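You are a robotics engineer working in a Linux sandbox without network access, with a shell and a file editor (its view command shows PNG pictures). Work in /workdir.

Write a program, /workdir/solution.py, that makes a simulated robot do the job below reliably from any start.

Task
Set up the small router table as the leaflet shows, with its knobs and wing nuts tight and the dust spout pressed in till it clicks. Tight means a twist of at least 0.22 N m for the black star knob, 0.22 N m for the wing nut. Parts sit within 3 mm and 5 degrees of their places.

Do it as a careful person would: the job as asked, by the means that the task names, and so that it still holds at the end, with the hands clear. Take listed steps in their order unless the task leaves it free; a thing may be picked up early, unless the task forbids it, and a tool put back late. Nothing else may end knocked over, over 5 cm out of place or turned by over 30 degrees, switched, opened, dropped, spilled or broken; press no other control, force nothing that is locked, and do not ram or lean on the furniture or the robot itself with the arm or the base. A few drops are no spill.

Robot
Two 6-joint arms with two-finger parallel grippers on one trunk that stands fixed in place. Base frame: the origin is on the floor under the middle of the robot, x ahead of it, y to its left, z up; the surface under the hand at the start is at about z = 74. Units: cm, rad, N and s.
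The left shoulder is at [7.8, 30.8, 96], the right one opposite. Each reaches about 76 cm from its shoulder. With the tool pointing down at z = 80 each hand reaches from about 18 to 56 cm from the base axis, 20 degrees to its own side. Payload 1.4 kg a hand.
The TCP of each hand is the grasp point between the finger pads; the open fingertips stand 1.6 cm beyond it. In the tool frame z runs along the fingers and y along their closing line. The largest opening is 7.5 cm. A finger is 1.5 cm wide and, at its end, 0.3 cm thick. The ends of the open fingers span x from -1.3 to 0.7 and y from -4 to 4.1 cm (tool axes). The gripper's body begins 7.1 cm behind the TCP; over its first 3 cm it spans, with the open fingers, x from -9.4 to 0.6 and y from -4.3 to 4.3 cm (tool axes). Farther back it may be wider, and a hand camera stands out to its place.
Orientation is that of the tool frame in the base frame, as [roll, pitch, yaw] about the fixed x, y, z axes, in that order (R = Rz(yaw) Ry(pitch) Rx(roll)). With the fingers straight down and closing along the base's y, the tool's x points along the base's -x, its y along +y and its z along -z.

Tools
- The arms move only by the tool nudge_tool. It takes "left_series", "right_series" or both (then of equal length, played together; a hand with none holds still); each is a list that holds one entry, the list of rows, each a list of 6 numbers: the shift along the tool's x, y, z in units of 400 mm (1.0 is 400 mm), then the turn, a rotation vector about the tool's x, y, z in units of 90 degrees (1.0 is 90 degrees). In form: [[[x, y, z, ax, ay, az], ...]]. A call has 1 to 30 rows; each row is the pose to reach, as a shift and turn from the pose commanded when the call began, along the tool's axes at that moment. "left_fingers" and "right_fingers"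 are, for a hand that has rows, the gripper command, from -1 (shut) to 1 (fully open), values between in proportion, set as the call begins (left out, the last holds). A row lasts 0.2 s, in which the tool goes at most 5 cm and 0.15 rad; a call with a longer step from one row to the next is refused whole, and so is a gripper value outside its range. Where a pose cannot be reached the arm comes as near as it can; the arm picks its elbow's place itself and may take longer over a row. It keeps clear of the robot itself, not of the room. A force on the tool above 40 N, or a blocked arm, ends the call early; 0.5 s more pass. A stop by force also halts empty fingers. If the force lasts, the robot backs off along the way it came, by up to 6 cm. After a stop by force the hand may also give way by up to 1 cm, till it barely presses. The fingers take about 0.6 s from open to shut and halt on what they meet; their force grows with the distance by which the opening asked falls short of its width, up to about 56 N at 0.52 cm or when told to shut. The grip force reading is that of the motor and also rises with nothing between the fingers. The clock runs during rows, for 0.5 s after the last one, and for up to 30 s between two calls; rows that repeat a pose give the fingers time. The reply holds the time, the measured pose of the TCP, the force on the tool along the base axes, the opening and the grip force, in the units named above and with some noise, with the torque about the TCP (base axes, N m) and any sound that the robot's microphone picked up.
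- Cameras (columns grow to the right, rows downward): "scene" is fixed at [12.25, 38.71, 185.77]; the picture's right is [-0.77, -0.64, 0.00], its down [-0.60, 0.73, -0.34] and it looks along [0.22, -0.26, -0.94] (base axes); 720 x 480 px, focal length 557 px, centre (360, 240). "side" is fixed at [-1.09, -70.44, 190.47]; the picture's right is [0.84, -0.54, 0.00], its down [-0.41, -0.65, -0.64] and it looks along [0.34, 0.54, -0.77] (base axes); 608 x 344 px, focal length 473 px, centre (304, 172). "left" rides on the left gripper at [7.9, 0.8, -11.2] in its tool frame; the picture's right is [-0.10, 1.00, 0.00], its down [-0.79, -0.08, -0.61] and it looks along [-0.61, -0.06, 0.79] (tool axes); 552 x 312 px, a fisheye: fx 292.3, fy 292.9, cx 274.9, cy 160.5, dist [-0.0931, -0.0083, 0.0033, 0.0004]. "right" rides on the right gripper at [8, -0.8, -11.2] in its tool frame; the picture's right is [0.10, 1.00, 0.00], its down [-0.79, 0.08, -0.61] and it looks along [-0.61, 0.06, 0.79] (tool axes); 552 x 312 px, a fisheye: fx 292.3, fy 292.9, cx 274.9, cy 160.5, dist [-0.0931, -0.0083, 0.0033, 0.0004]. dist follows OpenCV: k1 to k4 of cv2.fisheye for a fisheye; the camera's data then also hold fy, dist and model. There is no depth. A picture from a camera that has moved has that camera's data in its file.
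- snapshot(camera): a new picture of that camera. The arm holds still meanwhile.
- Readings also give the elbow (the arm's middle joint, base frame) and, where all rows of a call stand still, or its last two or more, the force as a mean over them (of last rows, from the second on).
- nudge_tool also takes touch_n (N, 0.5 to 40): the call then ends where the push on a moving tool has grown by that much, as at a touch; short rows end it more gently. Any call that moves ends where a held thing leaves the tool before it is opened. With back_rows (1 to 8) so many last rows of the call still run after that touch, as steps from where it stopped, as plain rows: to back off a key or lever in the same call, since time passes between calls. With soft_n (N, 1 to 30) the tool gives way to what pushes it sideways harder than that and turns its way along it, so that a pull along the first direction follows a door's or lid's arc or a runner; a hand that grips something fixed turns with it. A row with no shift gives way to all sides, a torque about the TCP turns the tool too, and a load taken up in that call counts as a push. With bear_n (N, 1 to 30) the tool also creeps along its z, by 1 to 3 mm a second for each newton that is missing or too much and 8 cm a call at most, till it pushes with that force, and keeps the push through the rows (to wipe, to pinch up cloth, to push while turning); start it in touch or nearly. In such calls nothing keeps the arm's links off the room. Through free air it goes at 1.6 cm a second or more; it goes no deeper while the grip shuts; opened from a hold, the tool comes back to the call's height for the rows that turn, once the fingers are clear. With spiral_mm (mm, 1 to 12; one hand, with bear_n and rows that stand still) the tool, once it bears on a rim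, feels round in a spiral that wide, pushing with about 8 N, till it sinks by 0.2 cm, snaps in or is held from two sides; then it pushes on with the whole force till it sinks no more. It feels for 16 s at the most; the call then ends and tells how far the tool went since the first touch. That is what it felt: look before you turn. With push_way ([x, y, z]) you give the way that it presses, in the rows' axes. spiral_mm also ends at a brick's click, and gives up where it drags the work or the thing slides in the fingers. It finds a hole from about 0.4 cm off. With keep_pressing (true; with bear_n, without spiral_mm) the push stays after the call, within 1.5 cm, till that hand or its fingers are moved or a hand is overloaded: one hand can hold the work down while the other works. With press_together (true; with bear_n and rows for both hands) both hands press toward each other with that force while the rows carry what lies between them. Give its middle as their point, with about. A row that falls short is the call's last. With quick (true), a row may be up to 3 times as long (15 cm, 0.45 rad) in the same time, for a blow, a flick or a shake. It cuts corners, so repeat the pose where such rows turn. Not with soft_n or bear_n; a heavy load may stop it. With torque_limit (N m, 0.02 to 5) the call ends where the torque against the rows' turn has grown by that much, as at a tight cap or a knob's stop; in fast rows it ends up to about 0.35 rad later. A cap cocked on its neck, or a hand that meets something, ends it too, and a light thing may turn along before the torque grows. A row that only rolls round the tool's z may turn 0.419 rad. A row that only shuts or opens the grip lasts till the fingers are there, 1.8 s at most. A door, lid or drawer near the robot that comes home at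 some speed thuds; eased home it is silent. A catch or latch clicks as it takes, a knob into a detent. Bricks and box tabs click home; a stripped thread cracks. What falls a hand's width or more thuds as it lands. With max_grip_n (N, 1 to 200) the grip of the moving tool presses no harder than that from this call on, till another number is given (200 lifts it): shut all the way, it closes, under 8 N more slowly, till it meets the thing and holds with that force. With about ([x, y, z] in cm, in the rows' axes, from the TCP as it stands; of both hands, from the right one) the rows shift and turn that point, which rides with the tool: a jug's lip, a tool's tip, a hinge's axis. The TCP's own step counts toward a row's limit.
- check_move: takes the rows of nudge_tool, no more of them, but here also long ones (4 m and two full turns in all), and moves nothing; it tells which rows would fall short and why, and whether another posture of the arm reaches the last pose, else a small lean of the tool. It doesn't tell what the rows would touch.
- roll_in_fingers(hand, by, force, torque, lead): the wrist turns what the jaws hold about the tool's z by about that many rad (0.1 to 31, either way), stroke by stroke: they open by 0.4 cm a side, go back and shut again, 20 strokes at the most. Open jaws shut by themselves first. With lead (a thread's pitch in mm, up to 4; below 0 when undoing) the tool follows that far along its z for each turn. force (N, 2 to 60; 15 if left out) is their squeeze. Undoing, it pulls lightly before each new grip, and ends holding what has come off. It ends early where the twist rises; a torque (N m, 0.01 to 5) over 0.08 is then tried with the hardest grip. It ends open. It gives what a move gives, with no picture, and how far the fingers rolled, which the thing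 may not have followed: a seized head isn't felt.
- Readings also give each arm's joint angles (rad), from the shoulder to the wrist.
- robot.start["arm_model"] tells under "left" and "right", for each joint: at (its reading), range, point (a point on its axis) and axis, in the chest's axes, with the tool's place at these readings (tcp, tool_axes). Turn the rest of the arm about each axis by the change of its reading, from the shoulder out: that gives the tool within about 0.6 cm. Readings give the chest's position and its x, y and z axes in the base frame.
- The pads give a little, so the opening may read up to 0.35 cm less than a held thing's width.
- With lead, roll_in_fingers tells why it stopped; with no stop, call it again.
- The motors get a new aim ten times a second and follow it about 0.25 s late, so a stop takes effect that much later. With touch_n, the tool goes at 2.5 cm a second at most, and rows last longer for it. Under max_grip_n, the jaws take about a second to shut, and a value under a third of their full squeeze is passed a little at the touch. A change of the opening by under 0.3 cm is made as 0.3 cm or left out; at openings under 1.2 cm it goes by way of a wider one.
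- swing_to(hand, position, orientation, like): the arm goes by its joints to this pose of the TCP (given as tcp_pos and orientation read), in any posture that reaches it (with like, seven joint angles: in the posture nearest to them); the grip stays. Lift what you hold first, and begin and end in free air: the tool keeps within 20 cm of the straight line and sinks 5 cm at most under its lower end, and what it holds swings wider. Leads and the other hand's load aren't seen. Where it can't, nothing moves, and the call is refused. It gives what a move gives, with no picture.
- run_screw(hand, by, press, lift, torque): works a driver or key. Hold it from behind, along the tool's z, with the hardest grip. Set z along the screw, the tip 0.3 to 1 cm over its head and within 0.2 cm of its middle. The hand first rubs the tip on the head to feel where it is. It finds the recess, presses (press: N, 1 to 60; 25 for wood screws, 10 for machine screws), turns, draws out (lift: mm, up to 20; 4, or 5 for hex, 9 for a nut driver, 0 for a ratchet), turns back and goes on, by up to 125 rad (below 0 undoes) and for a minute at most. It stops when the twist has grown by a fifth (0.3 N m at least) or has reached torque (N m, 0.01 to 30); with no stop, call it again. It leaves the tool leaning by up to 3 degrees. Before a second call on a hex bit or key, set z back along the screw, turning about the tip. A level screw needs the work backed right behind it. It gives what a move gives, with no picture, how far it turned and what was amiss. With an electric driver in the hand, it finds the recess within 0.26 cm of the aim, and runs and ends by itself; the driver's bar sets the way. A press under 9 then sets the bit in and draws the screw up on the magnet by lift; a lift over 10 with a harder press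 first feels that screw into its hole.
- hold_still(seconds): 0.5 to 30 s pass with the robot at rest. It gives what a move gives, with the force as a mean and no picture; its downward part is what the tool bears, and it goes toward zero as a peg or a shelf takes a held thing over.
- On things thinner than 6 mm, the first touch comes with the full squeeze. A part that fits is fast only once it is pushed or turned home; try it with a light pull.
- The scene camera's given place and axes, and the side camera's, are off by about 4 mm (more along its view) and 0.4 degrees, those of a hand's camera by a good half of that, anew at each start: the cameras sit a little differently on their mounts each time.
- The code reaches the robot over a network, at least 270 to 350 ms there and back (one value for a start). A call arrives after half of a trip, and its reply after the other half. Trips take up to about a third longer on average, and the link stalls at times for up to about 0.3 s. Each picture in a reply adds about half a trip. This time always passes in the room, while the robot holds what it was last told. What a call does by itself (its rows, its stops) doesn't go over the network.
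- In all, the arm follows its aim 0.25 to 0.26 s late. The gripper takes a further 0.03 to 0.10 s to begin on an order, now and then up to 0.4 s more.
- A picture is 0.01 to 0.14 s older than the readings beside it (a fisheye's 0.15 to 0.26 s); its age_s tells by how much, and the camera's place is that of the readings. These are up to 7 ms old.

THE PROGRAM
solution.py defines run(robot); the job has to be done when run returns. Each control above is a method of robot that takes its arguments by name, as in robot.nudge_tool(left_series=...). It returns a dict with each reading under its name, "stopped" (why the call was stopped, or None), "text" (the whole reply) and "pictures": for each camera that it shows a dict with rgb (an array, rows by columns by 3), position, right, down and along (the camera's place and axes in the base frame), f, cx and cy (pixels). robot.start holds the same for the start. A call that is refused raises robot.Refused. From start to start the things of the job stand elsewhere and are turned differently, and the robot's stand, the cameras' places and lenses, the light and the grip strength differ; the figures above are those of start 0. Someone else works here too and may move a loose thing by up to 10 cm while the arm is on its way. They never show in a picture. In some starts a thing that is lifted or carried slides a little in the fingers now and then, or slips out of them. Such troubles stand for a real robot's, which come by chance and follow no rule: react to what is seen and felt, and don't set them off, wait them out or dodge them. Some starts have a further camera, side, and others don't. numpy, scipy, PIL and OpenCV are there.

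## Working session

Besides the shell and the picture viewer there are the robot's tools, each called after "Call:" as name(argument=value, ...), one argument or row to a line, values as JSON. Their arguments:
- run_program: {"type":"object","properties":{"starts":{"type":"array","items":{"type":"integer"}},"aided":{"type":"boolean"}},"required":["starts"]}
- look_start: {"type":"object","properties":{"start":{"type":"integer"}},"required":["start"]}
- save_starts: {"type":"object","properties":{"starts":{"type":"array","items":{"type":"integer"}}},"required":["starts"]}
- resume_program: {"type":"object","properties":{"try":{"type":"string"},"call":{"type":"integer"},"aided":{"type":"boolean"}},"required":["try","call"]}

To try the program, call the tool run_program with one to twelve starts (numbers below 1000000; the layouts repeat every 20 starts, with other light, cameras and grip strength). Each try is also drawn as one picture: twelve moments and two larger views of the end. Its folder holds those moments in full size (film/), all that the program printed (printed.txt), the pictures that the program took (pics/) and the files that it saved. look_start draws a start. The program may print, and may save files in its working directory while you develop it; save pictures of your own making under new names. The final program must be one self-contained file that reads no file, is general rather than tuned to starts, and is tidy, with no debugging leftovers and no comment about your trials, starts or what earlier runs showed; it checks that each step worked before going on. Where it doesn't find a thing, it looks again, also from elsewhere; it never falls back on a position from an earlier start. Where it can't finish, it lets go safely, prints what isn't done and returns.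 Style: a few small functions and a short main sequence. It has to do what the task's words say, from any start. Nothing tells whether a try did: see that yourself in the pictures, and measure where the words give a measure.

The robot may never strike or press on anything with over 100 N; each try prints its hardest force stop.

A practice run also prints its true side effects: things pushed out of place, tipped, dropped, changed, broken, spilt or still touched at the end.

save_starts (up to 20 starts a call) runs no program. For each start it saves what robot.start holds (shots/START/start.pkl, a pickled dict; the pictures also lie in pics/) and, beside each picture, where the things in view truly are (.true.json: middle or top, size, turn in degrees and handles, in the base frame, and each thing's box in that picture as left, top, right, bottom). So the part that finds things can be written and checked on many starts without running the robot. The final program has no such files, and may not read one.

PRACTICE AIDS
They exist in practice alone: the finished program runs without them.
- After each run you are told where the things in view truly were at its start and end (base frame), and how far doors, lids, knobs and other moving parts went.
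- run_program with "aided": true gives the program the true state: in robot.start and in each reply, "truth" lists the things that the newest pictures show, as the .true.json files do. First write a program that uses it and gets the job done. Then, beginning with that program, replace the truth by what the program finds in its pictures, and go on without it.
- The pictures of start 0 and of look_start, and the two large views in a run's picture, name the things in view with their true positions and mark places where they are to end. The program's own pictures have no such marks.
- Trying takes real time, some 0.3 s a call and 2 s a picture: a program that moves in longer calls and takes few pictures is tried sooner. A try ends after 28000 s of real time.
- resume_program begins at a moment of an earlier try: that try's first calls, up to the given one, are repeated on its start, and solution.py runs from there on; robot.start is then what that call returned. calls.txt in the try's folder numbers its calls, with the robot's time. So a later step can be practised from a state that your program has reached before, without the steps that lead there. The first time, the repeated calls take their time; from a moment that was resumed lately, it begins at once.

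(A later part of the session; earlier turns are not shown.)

```bash
cd /workdir && cat src/f_kinds.py src/k_job.py
```

```text
# ---------------------------------------------------------------- the things of the job

class Kind:
    """A kind of thing: its colour, its turns that change nothing, the ways it can lie (the usual ones first), the ways
    to put it down, where to grip it, how far it slides home, and how far the tool may lean for that."""

    def __init__(self, colour, symmetry, rests=((X, 0),), usual=1, downs=(), grips=(), travel=0, lean=.8, weight=0):
        self.colour, self.spins = np.array(colour), turn(Z, np.arange(symmetry) * 2 * pi / symmetry)
        self.rests, self.usual = [turn(*rest) for rest in rests], usual
        self.downs = [turn(*down) for down in downs or rests[:min(usual, 2)]]
        self.grips, self.travel, self.lean, self.weight = grips, travel, lean, weight

    def lying(self, rest, step):
        """The poses in which it lies in this way, turned in steps of this angle."""
        return turn(Z, np.arange(0, 6.28 / (len(self.spins) if abs(rest[2, 2]) > .999 else 1), step)) @ rest


# A colour is log(red / green), log(blue / green) and log(green), less the bench's, then how far each may stray.
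# A grip is its middle (x, y, z), the direction in which the fingers close, its width and how poor it is.
WHITE, BLACK = (.23, .16, .8, .13, .15, .5), (.22, .18, -.6, .12, .15, .65)
KINDS = dict(
    table=Kind(WHITE, 1), leaflet=Kind((.25, .05, .7, .16, .25, .55), 1), rack=Kind((.45, -.1, .05, .18, .22, .4), 2),
    stud=Kind(WHITE, 24, grips=[(0, 0, .6, X, .6, 0)]),
    fence=Kind((.29, -.1, .55, .13, .2, .65), 1, travel=2.7, weight=2.5,
               grips=[(0, -.8, 2.5, X, 6, 0), (0, -4, 4.45, Y, 1.4, .6), *((x, -4, 3.3, Y, 1.4, 1.5) for x in (-5, 5))]),
    washer=Kind((.23, .16, .68, .13, .15, .65), 24, grips=[(0, 0, .4, X, 2.4, 0)], travel=1.5),
    knob=Kind(BLACK, 6, [(X, 0), (X, pi), (X, 1)], grips=[(0, 0, 1.8, X, 3.6, 0)], travel=.7, lean=.3),
    spout=Kind(BLACK, 24, [(Y, 0), (Y, 1.65), (Y, pi)], 2, travel=1.2, lean=.2,
               grips=[(0, 0, 3.2, Y, 3.4, 0), (0, 0, 2.6, Z, 5.2, 1)]),
    riser=Kind((.46, -.15, .45, .16, .22, .45), 2, grips=[(0, 0, .6, Y, 3.6, 0)], travel=3),
    featherboard=Kind((.42, -.9, .5, .25, .6, .6), 1, grips=[(0, 0, .6, Y, 5.6, 0)], travel=1.8),
    nut=Kind((.23, .13, .1, .13, .2, 1.4), 2, [(X, 0), (X, pi / 2), (X, 1.99)], 3, [(X, .2), (X, pi / 2)], travel=.5, lean=.3,
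             grips=[(0, 0, 1.6, X, 3.6, 0), (0, 0, .85, Z, 1.7, 1.5)]),
    guard=Kind((.72, -.55, .05, .3, .75, .7), 1, [(X, .37), (X, 0), (X, -pi / 2), (X, 2.46)], travel=1.2,
               grips=[(x, 1.3, 2.7, Y, 1.4, abs(x) / 9) for x in (-2.2, 0, 2.2)]),
    block=Kind((1, .08, -.3, .45, .22, .7), 2, [(Y, 0), (Y, pi / 2), (Y, .8), (Y, pi), (X, pi / 2)], 3, travel=1.2,
               grips=[(0, 0, 2.5, X, 2.8, 0), (0, 0, 2.5, Y, 4.8, .1)]))

FENCE = shift(0, 5.25, 0)
STEPS = [('fence', FENCE), ('washer', shift(11, 7.15, 1.2)), ('washer', shift(-11, 7.15, 1.2)),
         ('knob', shift(11, 7.15, 2)), ('knob', shift(-11, 7.15, 2)), ('spout', FENCE @ shift(0, -.1, 2.4)),
         ('riser', shift(0, -7.68, 0)), ('featherboard', shift(0, -6.48, 1.2)),
         ('nut', shift(3.5, -7.68, 2.4)), ('nut', shift(-3.5, -7.68, 2.4)),
         ('guard', FENCE @ shift(0, -5.3, 3.6)), ('block', shift(-12.5, -3.2, -1.2))]
THREADS = dict(knob=.125, nut=.09)  # their pitches
STUDS = np.array([(3.5, -7.68, 1.4), (-3.5, -7.68, 1.4), (11, 7.15, 1.3), (-11, 7.15, 1.3)])


class Thing:
    """Something on the bench or, with T in the hand's frame, in a hand. The score tells how clearly it was seen."""
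    fast = clicked = False  # on its way home, it no longer comes off; it has clicked home
    turned = 0  # how far it has been screwed on

    def __init__(self, name, T, score=1):
        self.name, self.T, self.score, self.body, self.kind = name, T, score, SHAPES[name], KINDS.get(name)

    def middle(self):
        return self.body.middle(self.T)

    def on_top(self):
        return self.middle()[2] > TOP - 1

    def without(self, unwanted):
        """The thing without those of its solids whose corners are unwanted."""
        rest = Thing(self.name, self.T)
        rest.body = Body(1)
        for corners in self.body.corners:
            if not unwanted(corners):
                rest.body.solid(corners)
        return rest

    def gaps(self, points, radii=0):
        return gaps_to([self], points, radii)


def gaps_to(things, points, radii=0, most=4):
    """How far these balls are from the nearest of the things, up to so much."""
    def near(chosen, corners):
        for column, low, high in zip(columns[::-1], corners.min(0)[::-1], corners.max(0)[::-1]):
            chosen = chosen[abs(column[chosen] - (low + high) / 2) - radii[chosen] < (high - low) / 2 + most]
        return chosen

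    columns, radii = points.reshape(-1, 3).T.copy(), np.broadcast_to(radii, points.shape[:-1]).ravel()
    gaps, every = np.full(len(radii), most, float), np.arange(len(radii))
    for thing in things:
        about = near(every, at(thing.T, np.vstack(thing.body.corners)))
        for planes, corners in zip(thing.body.solids, thing.body.corners) if len(about) else ():
            chosen, planes = near(about, at(thing.T, corners)), planes @ inv(thing.T)
            gaps[chosen] = np.minimum(gaps[chosen], (planes[:, :3] @ columns[:, chosen] + planes[:, 3:]).max(0) - radii[chosen])
    return gaps.reshape(points.shape[:-1])


class Shop:
    """The arms, the steps still to do and all that is known to be about."""

    def __init__(self, robot):
        self.robot, self.arms, self.steps = robot, [Arm(robot, 'left'), Arm(robot, 'right')], list(STEPS)
        self.things, self.table, self.bench, self.cameras = [Thing('trunk', np.eye(4))], None, None, {}

    def others(self, *these):
        return [thing for thing in self.things if thing not in these]

    def named(self, *names):
        return [thing for thing in self.things if thing.name in names]

    def loose(self):
        return self.named(*dict(STEPS))

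    def lacking(self):
        wanted = Counter(['rack'] + [name for name, _ in self.steps])
        return list((wanted - Counter(thing.name for thing in self.things)).elements())

    def nearest(self, point):
        return min(self.arms, key=lambda arm: arm.distance(point))

    def cover(self, thing):
        """What may hide the thing in a picture."""
        held = [(arm.held.body, arm.hand() @ arm.held.T) for arm in self.arms if arm.held and arm.held is not thing]
        return held + [(other.body, other.T) for other in self.others(thing) if other.kind]


# ---------------------------------------------------------------- fitting the parts

PECKS = np.vstack([np.zeros((3, 2)), ring(.07, n=4), ring(.13, n=8), ring(.2, n=10)]) * [1.3, .9]  # along the hand's x and y


def hover(shop, arm, place, height):
    """Brings the held part so high above its place. Gives the pose of that place, as the hand's camera has it."""
    for _ in range(2):
        view = arm.look()
        table = sight_table(shop, arm, view)
        sight_held(arm, view)
        if table is None:
            raise Trouble('the table is not where it was')
        arm.line(shift(z=height) @ table @ place @ inv(arm.held.T), 1)
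    return table @ place


def height_over(arm, seat):
    return (arm.hand() @ arm.held.T)[2, 3] - seat[2, 3]


def touched(arm, rise):
    """Corrects the held part's distance from the camera, as a touch shows it to be so much higher."""
    part, hand = arm.held, arm.hand()
    ray = part.body.middle(hand @ part.T) - arm.camera()[:3, 3]
    part.T, part.gripped = (inv(hand) @ slid(hand @ T, ray, .8 * np.clip(rise, -.3, .3)) for T in (part.T, part.gripped))


def start_on(shop, arm, place):
    """Sets the held part on its studs, its thread or its holes, feeling about if need be. Gives the seat that it found."""
    part, top = arm.held, arm.held.kind.travel
    travel(shop, arm, shift(z=top + 1.3) @ shop.table.T @ place @ inv(part.T))
    for n, aside in enumerate(PECKS):
        if n % 5 == 0:
            arm.line(shift(z=top + .6) @ shop.table.T @ place @ inv(part.T), 1)
            middle = hover(shop, arm, place, top + .5)
        seat = shift(*arm.hand()[:2, :2] @ aside) @ middle
        arm.line(shift(z=top + .2) @ seat @ inv(part.T), 1)
        arm.press(shift(z=top - .6) @ seat @ inv(part.T), speed=.3)
        log('peck', part.name, n, between(seat, arm.hand() @ part.T) * [10, 10, 10, 1e3, 1e3, 1e3], rd(arm), tru(shop, part.name, place, True), (arm.friction * 1e3).round().ravel())  #dev
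        if part.name not in THREADS and height_over(arm, seat) < top - .35:
            return seat
        touched(arm, top - height_over(arm, seat))
        if part.name in THREADS and thread_takes(arm, seat):
            return seat
    raise Trouble(f'the {part.name} does not go in')


def twist(arm, seat, G, start, end):
    """Turns the hand clockwise about a thread's axis; start and end are (angle, height)."""
    angles, heights = np.linspace(start, end, int(abs(end[0] - start[0]) / .12) + 2)[1:].T
    arm.follow(arm.solve(seat @ shift(z=heights) @ turn(Z, -angles) @ G))


def thread_takes(arm, seat):
    """Gives the held part a short turn and a light pull. Tells whether it holds."""
    height = arm.held.kind.travel - .4
    twist(arm, seat, inv(arm.held.T), (0, height), (min(.8, 1.9 - arm.q[5]), height))
    arm.relax()
    return arm.holds()


def screw_down(arm, seat):
    """Turns the held part clockwise, half a turn at a time, till it is tight."""
    part, width = arm.held, arm.width
    G, lead = inv(part.T), THREADS[part.name] / (2 * pi)
    seat = seat @ turn(Z, between(seat, arm.hand() @ part.T)[5])
    angle, height, tight = 0, part.kind.travel - lead * part.turned, False
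    arm.press(seat @ shift(z=height) @ G)
    while not tight:
        if height < -.25 or abs(arm.width - width) > .5:
            raise Trouble(f'the {part.name} does not get tight')
        if arm.q[5] > 1.4:
            arm.relax()
            arm.grip(width + 1.6)
            twist(arm, seat, G, (angle, height), (angle - pi, height))
            arm.grip(0)
            angle -= pi
        step = min(1.6 - arm.q[5], max(height / lead - 6, .3))
        part.turned += step
        twist(arm, seat, G, (angle, height), (angle + step, height - lead * step))
        angle, height = angle + step, height - lead * step
        tight = arm.reply[arm.name + '_moment'][2] > .36
        log('screw', round(angle, 2), round(height * 10, 2), between(seat @ shift(z=height) @ turn(Z, -angle), arm.hand() @ part.T) * [10, 10, 10, 1e3, 1e3, 1e3], rd(arm))  #dev
    arm.relax()


def regrip(arm):
    """Lets the held part straighten in its seat."""
    arm.relax()
    arm.grip(arm.width + 1)
    arm.grip(0)


def press_home(arm, seat):
    """Presses the held part down, harder and harder, till it sits."""
    for n, force in enumerate((0, 4, 8, 2, 6, 12)):
        if n == 3:
            regrip(arm)
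        arm.press(shift(z=-.05) @ seat @ inv(arm.held.T), -force * Z)
        log('press', force, between(seat, arm.hand() @ arm.held.T) * [10, 10, 10, 1e3, 1e3, 1e3], rd(arm))  #dev
        if height_over(arm, seat) < .15:
            break
    arm.relax()


def snap_in(arm, seat):
    """Presses the held spout down till it clicks."""
    arm.press(seat @ inv(arm.held.T), -3 * Z)
    for _ in range(4):
        regrip(arm)
        hand = arm.hand()
        for force in (10, 18, 22, 26, 30):
            if not arm.held.clicked:
                arm.press(hand, -force * Z)
                log('press', force, between(hand, arm.hand()) * [10, 10, 10, 1e3, 1e3, 1e3], rd(arm), arm.reply.get('heard'))  #dev
        arm.press(hand)
        if arm.held.clicked:
            return
    raise Trouble('the spout does not click')


def sits(shop, arm, part, place):
    """Tells whether the hand's camera shows the part in its place."""
    view, part.T = arm.look(), shop.table.T @ place
    table = sight_table(shop, arm, view)
    if table is None:
        return False
    seen, share, _ = locate(view, part.body, table @ place, within(.2, .2, .15, .02, .02, .1), ASTRAY, shop.cover(part))
    log('check', part.name, round(share, 2), between(table @ place, seen) * [10, 10, 10, 57, 57, 57], tru(shop, part.name, place))  #dev
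    shot('check', view, part, seen)  #dev
    return share > .3 and norm(between(table @ place, seen)[:3]) < .35


def check(shop, arm, part, place):
    """Sees whether the part sits in its place, if need be from elsewhere."""
    for _ in range(3):
        if sits(shop, arm, part, place):
            return
        arm.spurned.append(arm.q)
        travel(shop, arm, viewpoint(shop, arm, at(part.T, part.body.edges[::7, :3]), 18), 7.5)
    raise Trouble(f'the {part.name} does not sit in its place')


def take_over(shop, arm, part, place):
    """Grips a part that was left on its way home. Gives its seat."""
    choice = grasps(part)
    costs = grasp_costs(arm, part, part.T[None], shop.others(part), choice, .1)[0, 0]
    spin, g = np.unravel_index(costs.argmin(), costs.shape)
    seize(shop, arm, part, part.kind.spins[spin] @ choice[0][g], choice[1][g])
    seat = level(arm.hand() @ part.T, shop.table.T @ place)
    return shift(*(shop.table.T @ place)[:3, 3] - seat[:3, 3]) @ seat


def fit(shop):
    """Does the next step, and makes the part one with the table."""
    (name, place), arm = shop.steps[0], shop.arms[0]
    begun = [part for part in shop.named(name) if part.fast]
    if not begun:
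        bring_table(shop)
        place = inv(shop.table.T) @ carry(shop, seek(shop, name), shop.table.T @ place)
        freeze(shop, ('held', place))  #dev
    seat = take_over(shop, arm, begun[0], place) if begun else start_on(shop, arm, place)
    part = arm.held
    dict(knob=screw_down, nut=screw_down, spout=snap_in).get(name, press_home)(arm, seat)
    release(shop, arm)
    if name in THREADS:
        place = place @ turn(Z, between(shop.table.T @ place, part.T)[5])
    elif not part.clicked:
        check(shop, arm, part, place)
    log('DONE', name, tru(shop, name, place, True))  #dev
    shop.things.remove(part)
    shop.table.body = shop.table.body.joined(part.body, place, name == 'fence')


def set_aside(shop, arm):
    """Puts the held part down where there is room; one that does not come off the table stays there."""
    part = arm.held
    part.fast = arm.holds()
    if part.fast:
        return release(shop, arm)
    part.turned = 0
    arm.line(shift(z=3) @ arm.hand(), 1)
    poses = np.array([part.origin, *stages(shop, part, shop.things)])
    costs = grasp_costs(arm, part, poses, shop.things, (inv(part.T)[None], np.array([arm.width]), np.zeros(1)))[1, ..., 0]
    stage, spin = np.unravel_index(costs.argmin(), costs.shape)
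    T = poses[stage] @ part.kind.spins[spin]
    arm.spurned.append(arm.solve(T @ inv(part.T)))
    put(shop, arm, T)


def lower(shop, arm):
    """Sets the held part down on whatever is under it."""
    points = at(arm.hand() @ arm.held.T, arm.held.body.edges[::5, :3]) - np.arange(0, 40, .2)[:, None, None] * Z
    meets = (np.minimum(gaps_to(shop.things, points), points[..., 2] - BENCH) < 0).any(1)
    arm.press(shift(z=-.2 * meets.argmax()) @ arm.hand(), speed=1)
    release(shop, arm)


def let_go(shop, arm):
    """Empties the hand and draws it back."""
    arm.settle()
    for way in [set_aside] * 4 + [lower] * 2:
        with suppress(Trouble):
            if arm.held:
                arm.grip(0)
                arm.held = arm.held if arm.width > .6 else None
            if arm.held:
                way(shop, arm)
    with suppress(Trouble):
        if not arm.held and (gaps_to(shop.things, arm.hand()[:3, 3]) < 3 or arm.hand()[2, 3] < BENCH + 6):
            back_off(arm, arm.width + 1.5)


def persist(shop, step):
    """Does a step; after any trouble it lets go, looks over the bench and tries again."""
    for arm in shop.arms:
        arm.spurned = []
    for attempt in range(9):
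        try:
            if attempt:
                survey(shop)
            return step(shop)
        except Exception as error:
            log('TROUBLE', error if isinstance(error, Trouble) else traceback.format_exc())  #dev
            reason = str(error)
        for arm in shop.arms:
            arm.spurned.append(arm.q)
            let_go(shop, arm)
    raise Trouble(reason)


def get_ready(shop):
    for arm in shop.arms:
        arm.settle()
    survey(shop)
    for arm in shop.arms:
        calibrate(shop, arm)
    take_stock(shop, dict(STEPS))
    leftmost = max(at(thing.T, thing.body.edges[:, :3])[:, 1].max() for thing in shop.loose() + [shop.table])
    shop.things.append(Thing('stores', shift(0, leftmost + 5, BENCH)))


def run(robot):
    shop = Shop(robot)
    try:
        persist(shop, get_ready)
        while shop.steps:
            freeze(shop, len(STEPS) - len(shop.steps))  #dev
            persist(shop, fit)
            shop.steps.pop(0)
    except Trouble as trouble:
        log('GAVE UP', trouble)  #dev
        print(f'Stopped, as {trouble}. Not done:', ', '.join(name for name, _ in shop.steps))
    for arm in shop.arms:
        with suppress(Trouble):
            park(shop, arm)
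```

```bash
cd /workdir && cat src/h_plan.py src/i_see.py
```

```text
# ---------------------------------------------------------------- planning

LEAD = 1.8  # how much wider than a grip the fingers open
PLUMB = unit(np.array([-4.4, 0, -24]))  # the way from the TCP to the wrist, in the hand's frame
SIGHT = np.geomspace([1, 1e-3, -1], [8, 1e-3, -14], 10)  # the camera's line of sight


def clearances(arm, q, balls, things, most=4):
    """For each posture, the least gap from the arm and its balls to the things, and that to the bench."""
    _, elbow, wrist, hand = (arm.base() @ T for T in links(q + arm.error[:6]))
    points = np.concatenate([at(hand, balls[:, :3]), at(wrist, [[0, 0, 0]]), at(elbow, [[0, 0, 11], [0, 0, 18]])], -2)
    radii = np.r_[balls[:, 3], 4, 4, 4]
    return gaps_to(things, points, radii, most).min(-1), (points[..., 2] - radii).min(-1) - BENCH


def strain(q):
    """How awkward postures are: near the joints' ends or near full stretch."""
    room = np.minimum(q - LOW, HIGH - q)
    return np.where(room.min(-1) < .025, np.inf, (60 * (.12 - room).clip(0) ** 2).sum(-1) + 20 * (.85 - q[..., 2]).clip(0) ** 2)


def grasps(part):
    """The hand's poses in the part's frame, with their widths and costs."""
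    found = []
    for *middle, way, width, cost in part.kind.grips:
        pitches = np.arange(-35, 35)[:70 // len(part.kind.spins) + 1 if way is Z else None] * .09
        for flip in (0, pi)[:1 + (len(part.kind.spins) == 1 or way is Z)]:
            G = shift(*middle) @ turn(np.cross(Y, way), pi / 2) @ turn(Z, flip) @ DOWN @ turn(Y, pitches) @ shift(.1, 0, -.9)
            balls = gripper_balls(width + .6)
            gaps = Thing(part.name, np.eye(4)).gaps(at(G, balls[:, :3]), balls[:, 3])
            found += [(g, width, cost) for g in G[gaps.min(1) > 0]]
    return [np.array(column) for column in zip(*found)]


def hands_at(part, T, G):
    """The hand's poses for grasps G of the part at T, raised till the fingertips clear what it rests on."""
    hands = T @ G
    return shift(z=(part.body.floor(T) + .05 - at(hands, TIPS)[..., 2].min(-1)).clip(0)) @ hands


def grasp_costs(arm, part, poses, things, choice, rise=0):
    """The costs of taking the part and those of putting it down, each by pose, by spin of the part and by grasp.
    With rise, the part must come down so far."""
    G, widths, poor = choice
    poses = poses[:, None] @ part.kind.spins
    up = np.einsum('psi,gij->psgj', poses[..., 2, :3], G[:, :3, :3])
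    costs, lean = np.full(up.shape[:3], np.inf), np.arccos((up @ PLUMB).clip(-1, 1))
    p, s, g = np.nonzero((lean < (part.kind.lean if rise else 1.1)) & (abs(up[..., 1]) < .55))
    hands = hands_at(part, poses[p, s], G[g])
    q = arm.solve(hands)
    cost = strain(q) + poor[g] + lean[p, s, g] ** 2 * (12 if rise else 1) + 3 * up[p, s, g, 1] ** 2
    cost += strain(arm.solve(shift(z=rise) @ hands @ shift(z=-4))) + strain(arm.solve(shift(z=rise + 2) @ hands @ shift(z=-1)))
    cost += .3 * (q[:, 5] + .2).clip(0) * (rise and part.name in THREADS) + arm.dislike(q)
    cost += 3 * (gaps_to(things, at(hands, SIGHT), 0, .3).min(1) < .3)
    for width in set(widths):
        chosen = np.isfinite(cost) & (widths[g] == width)
        if chosen.any():
            balls = gripper_balls(min(width + LEAD * .7, 7.5))
            gap, bench = clearances(arm, q[chosen], np.vstack([balls, balls[32:] - [0, 0, 4, 0]]), things, 1)
            cost[chosen] += np.where((gap < 0) | (bench < -.2), np.inf, 2 * (1 - gap).clip(0) ** 2 + 5 * (-bench).clip(0))
    costs[p, s, g] = cost
    return np.array([costs + 15 * (.55 - up @ unit(SIGHT[-1])).clip(0) ** 2, costs])  # a flat view tells little


def stages(shop, part, things):
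    """Free poses where the part may be put down: in reach of the left arm, of both arms, and of the right one."""
    lying = np.vstack([part.kind.lying(down, pi / 8) for down in part.kind.downs])
    spots = plane(shop.bench.min(0), shop.bench.max(0), BENCH + 1, 2.5).reshape(-1, 3)
    spots = spots[(gaps_to(things, spots) > 2.5) & (inside(shop.bench, spots) > 3.5) & (spots[:, 0] < 62)]
    poses = part.body.resting(shift(*np.moveaxis(spots[:, None] - part.body.middle(lying), -1, 0)) @ lying)
    points = at(poses, part.body.edges[::len(part.body.edges) // 30, :3])
    room = np.minimum(gaps_to(things, points), inside(shop.bench, points) - 1).min(2)
    left, right = ((abs(arm.distance(spots) - 40) - 6).clip(0) for arm in shop.arms)
    chosen = [shop.table.T @ shift(x) @ turn(Z, [0, pi] * (part.name == 'fence')) for x in (-4, 4)]  # between the studs
    for far in (left, np.maximum(left, right)) * 6 + (right,) * 2:
        best = (room.max(1) - .04 * far ** 2 - 99 * (room.max(1) < 1.5)).argmax()
        chosen.append(poses[best][room[best] > 1.5])
        room[norm(spots - spots[best], axis=1) < 4] = 0
    return np.vstack(chosen)


def first_leg(shop, part, goal, keep_off=(), ignored=()):
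    """The cheapest way to the goal, by the bench if need be; without a goal, to any free spot. Gives the first arm,
    its grasp, the width, where the part goes and whether that is the goal; or None."""
    things, choice = shop.others(part, *ignored), grasps(part)
    poses = np.array([part.T, *stages(shop, part, things + list(keep_off))])
    costs = np.array([grasp_costs(arm, part, poses, things, choice) for arm in shop.arms])
    left = np.zeros(len(poses))
    if goal is not None:
        final = grasp_costs(shop.arms[0], part, goal[None], things, choice, part.kind.travel)
        costs, poses = np.concatenate([costs, [final, final + np.inf]], 2), np.vstack([poses, [goal]])
        left = np.r_[left + np.inf, 0]
    takes, puts = costs.min(3).swapaxes(0, 1)
    for _ in range(4):
        onward = puts + left[:, None] + 1.5
        left = np.minimum(left, (takes + onward[:, 1:].min(1, initial=np.inf, keepdims=True)).min((0, 2)))
    total = takes[:, :1] + onward[:, 1:]
    if np.isinf(total.min(initial=np.inf)):
        log('plan', part.name, 'NONE', part.middle(), 'take', takes[:, 0].min(1), 'goal', puts[0, -1].min(), len(poses))  #dev
        return None
    a, stage, g = np.unravel_index(total.argmin(), total.shape)
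    take, put = part.kind.spins[costs[a, [0, 1], [0, stage + 1], :, g].argmin(1)]
    log('plan', part.name, part.middle()[:2], len(poses), 'cost', total.min().round(1), shop.arms[a].name, 'first', takes[a, 0, g].round(1), 'to', 'goal' if goal is not None and stage == len(poses) - 2 else poses[stage + 1][:2, 3], puts[a, stage + 1, g].round(1), 'lean', *(np.degrees(np.arccos(-(T @ choice[0][g])[2, 2])).round() for T in (part.T @ take, poses[stage + 1] @ put)))  #dev
    return shop.arms[a], take @ choice[0][g], choice[1][g], poses[stage + 1] @ put @ inv(take), goal is not None and stage == len(poses) - 2


def curve(knots, t):
    return np.c_[(1 - t) ** 3, 3 * t * (1 - t) ** 2, 3 * t * t * (1 - t), t ** 3] @ knots


def route(shop, arm, end):
    """Joint angles along a short way to the end that keeps the hand, and what it holds, clear of the things."""
    start, rng, balls = arm.angles(), np.random.default_rng(0), gripper_balls(arm.width)
    if arm.held:
        outline = at(arm.held.T, arm.held.body.edges[::9, :3])
        balls = np.vstack([balls, np.c_[outline, np.full(len(outline), .1)]])
    knots = np.tile([start, start, end, end], (70, 1, 1))
    knots[:, 1:3] += np.array([[1], [-1]]) * (end - start) * rng.uniform(0, .4, (70, 2, 1)) ** 1.5
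    knots[1:, 1:3, 1:4] += rng.uniform(0, 1, (69, 2, 1)) * (rng.normal([.1, 1.2, 1.1], .25, (69, 2, 3)) - knots[1:, 1:3, 1:4])
    for spread in (.15, .1, .1, .05, .05):
        knots[:, 1:3] = knots[:, 1:3].clip(LOW + .05, HIGH - .05)
        paths = curve(knots, np.r_[0, eased(11)])
        gaps = np.minimum(*clearances(arm, paths, balls, shop.things))
        lengths = norm(np.diff(paths, axis=1) * [45, 45, 35, 25, 25, 25], axis=2).sum(1)
        costs = lengths + 10 * ((3.5 - gaps).clip(0) ** 2).sum(1) + 300 * (.8 - gaps).clip(0).sum(1)
        if arm.held:
            costs += 5 * (3 - inside(shop.bench, (arm.foot @ links(paths)[3])[..., :3, 3])).clip(0).sum(1)
        best = costs.argmin()
        chosen, gaps, length = knots[best].copy(), gaps[best], lengths[best]
        if gaps[3:-3].min() > 2.5 and not arm.held:
            break
        knots[:] = chosen
        knots[1:, 1:3] += rng.normal(0, spread, (69, 2, 6))
    log('route', arm.name, (arm.foot @ links(end)[3])[:3, 3], 'len', length.round(), 'gap', gaps[[0, -1]], gaps[1:-1].min().round(1))  #dev
    if gaps.min() < min(0, gaps[0] - .2) or np.minimum(end - LOW, HIGH - end).min() < -.03:
        raise Trouble(f'there is no free way for the {arm.name} arm')
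    return curve(chosen, eased(length / 4.5))


def park(shop, arm):
    q = np.array([np.sign(arm.foot[1, 3]) * 1.4, .1, 1.55, 1.4, 0, 0])
    if abs(arm.angles() - q).max() > .2:
        arm.follow(route(shop, arm, q))


def travel(shop, arm, T, opening=None):
    """Takes the hand to T, with the other arm out of the way."""
    park(shop, shop.arms[arm is shop.arms[0]])
    arm.width = min(opening or arm.width, 7.5)
    arm.follow(route(shop, arm, arm.solve(T)), opening=opening)


def viewpoint(shop, arm, points, distance, posture=None):
    """A pose of the hand from which its camera sees the points from about so far: steeply, or with this roll and lean."""
    rolls, leans, sides, far, down = combinations(np.arange(-4, 5) * .42, np.arange(-1, 6) * .19, (-.4, 0, .4), np.arange(7) * 3 + distance, (.33, .5))
    middle = points.mean(0)
    hands = shift(*middle) @ turn(Z, arm.bearing(middle) + sides) @ turn(Y, -leans) @ DOWN @ turn(Z, rolls)
    hands = hands @ shift(far * np.sin(down) - 8, 0, 11.2 - far * np.cos(down))
    q, eyes = arm.solve(hands), (hands @ arm.mount)[:, :3, 3]
    cost = strain(q) + arm.dislike(q) + far / 12 + sides ** 2 + 4 * (1 - arm.field.shows(at(inv(hands), points)).mean(1))
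    cost += (rolls - posture[0]) ** 2 + 3 * (leans - posture[1]) ** 2 if posture else .1 * rolls ** 2 - 5 * unit(eyes - middle)[:, 2]
    cost += (3 - np.minimum(*clearances(arm, q, gripper_balls(7.5), shop.things))).clip(0) ** 2 * 3
    for thing in shop.named('table', 'leaflet', 'fence'):
        if thing.gaps(middle) > .3:
            cost += 5 * thing.body.hides(at(inv(thing.T), middle), at(inv(thing.T), eyes), -.5)
    return hands[cost.argmin()]


# ---------------------------------------------------------------- keeping track of the things

SURE = .45  # the score of a thing that was seen clearly


def note(shop, view, area, below=2):
    """Replaces the parts in an area that the view should show, if their score is below this, by those it does show."""
    shot('note', view, shop.things[0], None)  #dev
    for thing in shop.named('table', 'leaflet'):
        view.blank(thing.body, thing.T)
    former = [part for part in shop.loose() if not part.on_top() and part.score < below * (
        inside(area, part.middle()) > 0 and view.shows(at(part.T, part.body.edges[:, :3])).mean() > .8)]
    shop.things = shop.others(*former)
    for part in shop.loose():
        view.blank(part.body, part.T)
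    names = [name for name, _ in shop.steps] + ['rack']
    found = [thing for thing in find(view, names, area, hints=former if view.k else ()) if thing.score > SURE]
    for _ in range(2):
        for thing in found:
            if thing.name != 'rack' or not shop.named('rack'):
                shop.things.append(thing)
            view.blank(thing.body, thing.T)
            log('   noted', thing.name, thing.middle(), round(thing.score, 2), np.array(thing.dev), off(thing.name, thing.T))  #dev
        found = find(view, shop.lacking(), area)


def place_table(shop, view, camera):
    """Finds the table in a fixed camera's view; the first time, the view is set right by it."""
    poses = [level(seen.T, shift(z=TOP)) for seen in find(view, ['table'], shop.bench) if seen.score > SURE]
    if poses and not shop.table:
        shop.table = Thing('table', poses[0])
        shop.things.append(shop.table)
    if shop.table:
        table, trust = shop.table, within(2, 2, .6, .007, .007, .1)
        poses = [table.T] + [T @ turn(Z, pi * (T[:3, 0] @ table.T[:3, 0] < 0)) for T in poses]
        seen, share, _ = max((locate(view, table.body, T, trust, trust) for T in poses), key=lambda fit: fit[1])
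        log('table seen', camera, round(share, 2), between(table.T, seen))  #dev
        if share > .5 and camera not in shop.cameras:
            view.T = shop.cameras[camera] = table.T @ inv(seen) @ view.T
        elif share > .5 and camera == 'scene' and norm(between(seen, table.T) * [1, 1, 0, 0, 0, 15]) > .7:
            table.T = level(seen, table.T)


def survey(shop):
    """Looks over the bench with the fixed cameras."""
    for arm in shop.arms:
        park(shop, arm)
    for camera, below in (('scene', 2), ('side', SURE)):
        if camera in shop.robot.start['pictures']:
            view = View(shop.robot.snapshot(camera=camera)['pictures'][camera])
            view.T = shop.cameras.get(camera, view.T)
            shop.bench = bench_outline(view) if shop.bench is None else shop.bench
            place_table(shop, view, camera)
            if camera in shop.cameras:
                view.blank(shop.table.body, shop.table.T)
                for leaflet in find(view, ['leaflet'], shop.bench):
                    if leaflet.score > SURE and (camera == 'scene' or not shop.named('leaflet')):
                        shop.things = shop.others(*shop.named('leaflet')) + [leaflet]
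                note(shop, view, work_area(shop), below)
    if not shop.named('leaflet'):
        raise Trouble('the router table and its leaflet are not to be seen')


def work_area(shop):
    """The part of the bench that belongs to this job."""
    near = oblong(0, 100, *(shop.table.T[1, 3] + [-70, 58]))
    return cv2.intersectConvexConvex(shop.bench.astype('f4'), near.astype('f4'))[1][:, 0]


def sight_table(shop, arm, view, doubt=.1):
    """Places the table in the view, and learns from it; it may have moved by doubt. Gives its pose, or None."""
    table, spread = shop.table, np.array([doubt, doubt, .01, 0, 0, doubt / 12])
    loosely = inv(2 * arm.doubt(table.T) + inv(within(*np.hypot(1.5 * spread, [.3] * 3 + [.01] * 3))))
    seen, share, trust = locate(view, table.body, table.T, loosely, loosely, shop.cover(table))
    log('table', arm.name, 'share', round(share, 2), 'sd', np.diag(inv(trust)) ** .5 * [10, 10, 10, 1e3, 1e3, 1e3])  #dev
    shot('table', view, table, seen)  #dev
    if share > .6:
        seen = arm.learn(view, seen, trust, table.T, spread)
        table.T = level(seen, table.T) if doubt else table.T
        return seen


def look_at_table(shop, arm, doubt, posture=(0, 0)):
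    middle = shop.table.T[:3, 3]
    travel(shop, arm, viewpoint(shop, arm, middle + unit(arm.foot[:3, 3] - middle) * [[4, 4, 0]], 22, posture), 7.5)
    return sight_table(shop, arm, arm.look(), doubt) is not None


def calibrate(shop, arm):
    """Learns the arm's errors from looking at the table in several postures."""
    postures = (0, 0), (1.2, 0), (1.2, .5), (0, .55), (-1.2, .5), (-1.2, 0)
    if sum(look_at_table(shop, arm, 0, posture) for posture in postures) < 2:
        raise Trouble(f'the {arm.name} camera does not find the table')


def look_at(shop, points, radius, distance):
    point = points.mean(0)
    arm = shop.nearest(point)
    travel(shop, arm, viewpoint(shop, arm, points, distance), 7.5)
    note(shop, arm.look(), cv2.intersectConvexConvex(work_area(shop), ring(radius, *point[:2]).astype('f4'))[1][:, 0])
    return arm


def search_top(shop, name):
    """Looks for a part that has fallen on the router table's top. Gives it, or None."""
    arm, table = shop.arms[0], shop.table
    for x in (-8, 8):
        travel(shop, arm, viewpoint(shop, arm, at(table.T, np.c_[ring(9, x), np.zeros(20)]), 22), 7.5)
        view = arm.look()
        sight_table(shop, arm, view)
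        view.blank(table.without(lambda corners: corners[:, 2].min() < -8).body, table.T)
        shot('top', view, shop.things[0], None)  #dev
        for part in find(view, [name], at(table.T, table.body.corners[0])[:, :2], TOP):
            log('   on top', part.name, part.middle(), round(part.score, 2), np.array(part.dev), off(part.name, part.T))  #dev
            if part.score > SURE:
                shop.things.append(part)
                return part


def examine(shop, part):
    """Looks at a part from close by. Gives it as it is seen now, or None."""
    if part.on_top():
        return part if part.score > 0 else shop.things.remove(part) or search_top(shop, part.name)
    point, size = part.middle(), part.body.size()
    log('examine', part.name, point)  #dev
    part.score = -1
    arm = look_at(shop, point + 1.2 * (at(part.T, part.body.edges[::7, :3]) - point), 8 + size / 4, 16 + size / 3)
    near = [thing for thing in shop.named(part.name) if norm(thing.middle() - point) < 11]
    if not near:
        arm.spurned.append(arm.q)
    return min(near, key=lambda thing: norm(thing.middle() - point), default=None)


def take_stock(shop, names):
    """Checks the doubtful parts, then goes over the bench with the hands' cameras while one of these is lacking."""
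    for part in shop.loose():
        if part.score < SURE and part in shop.things:
            examine(shop, part)
    area = work_area(shop)
    points = plane(area.min(0) + 7, area.max(0), BENCH + 1, 13).reshape(-1, 3)
    for point in points[(gaps_to(shop.named('table', 'leaflet'), points) > -4) & (inside(area, points) > 0)]:
        if set(names) & set(shop.lacking()) and shop.nearest(point).distance(point) < 78:
            log('sweep', point, shop.lacking())  #dev
            with suppress(Trouble):
                look_at(shop, np.c_[ring(6, *point[:2]), np.full(20, point[2])], 15, 25)


def seek(shop, name):
    """A part of this kind, seen from close by; what lies on it or hides it is moved away first."""
    for n in range(4):
        if not shop.named(name):
            survey(shop)
        if not shop.named(name) and n == 1 and not search_top(shop, name):
            take_stock(shop, [name])
        for part in sorted(shop.named(name), key=lambda part: shop.arms[0].distance(part.middle()))[:1]:
            seen = examine(shop, part)
            over = [other for other in shop.loose() if other is not seen and other.gaps(part.middle()) < 2]
            if over and not (seen and seen.score > SURE):
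                stow(shop, over[0], [Thing(name, shift(x, y) @ part.T) for x, y in ring(4, n=6)])
                seen = examine(shop, part)
            if seen:
                return seen
    raise Trouble(f'no {name} is to be found')


def sight_part(shop, arm, part):
    """Places a lying part more exactly, from where the hand is."""
    view = arm.look()
    seen, share, trust = locate(view, part.body, part.T, within(.35, .35, .15, .015, .015, .06), ASTRAY, shop.cover(part))
    log('part', part.name, 'share', round(share, 2), 'moved', between(part.T, seen) * [10, 10, 10, 57, 57, 57], 'truth', off(part.name, seen))  #dev
    shot('part', view, part, seen)  #dev
    if share < .3:
        part.score = -1
        raise Trouble(f'the {part.name} is not where it was')
    rest = min((level(seen, rest) for rest in part.kind.rests), key=lambda T: norm(between(T, seen)[3:]))
    seen = arm.learn(view, seen, trust, part.body.resting(rest), [9, 9, 99 if part.on_top() else .15, .05, .05, 9])
    rest = level(seen, rest)
    part.T = shift(*part.body.middle(seen) - part.body.middle(rest)) @ rest if norm(between(rest, seen)[3:]) < .12 else seen


def sight_held(arm, view):
    """Places the held part in the hand, where it may have slid."""
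    part, hand = arm.held, arm.hand()
    axes = np.kron(np.eye(2), hand[:3, :3])
    firm, loose = (axes @ within(*spread) @ axes.T for spread in ((.15, .1, .12, .012, .03, .012), (.5, .1, .4, .015, .15, .015)))
    seen, share, _ = locate(view, part.body, hand @ part.T, firm, loose, prior=hand @ part.gripped)
    log('held', part.name, 'share', round(share, 2), 'moved', between(part.T, inv(hand) @ seen) * [10, 10, 10, 57, 57, 57], 'truth', off(part.name, seen), 'w', arm.width)  #dev
    shot('held', view, part, seen)  #dev
    if share < .25 or arm.width < .6:
        raise Trouble(f'the {part.name} is not in the hand as it should be')
    part.T = inv(hand) @ seen
    if norm(between(part.T, part.gripped) * [1, 1, 1, 3, 3, 3]) > .35:
        part.gripped = part.T
```

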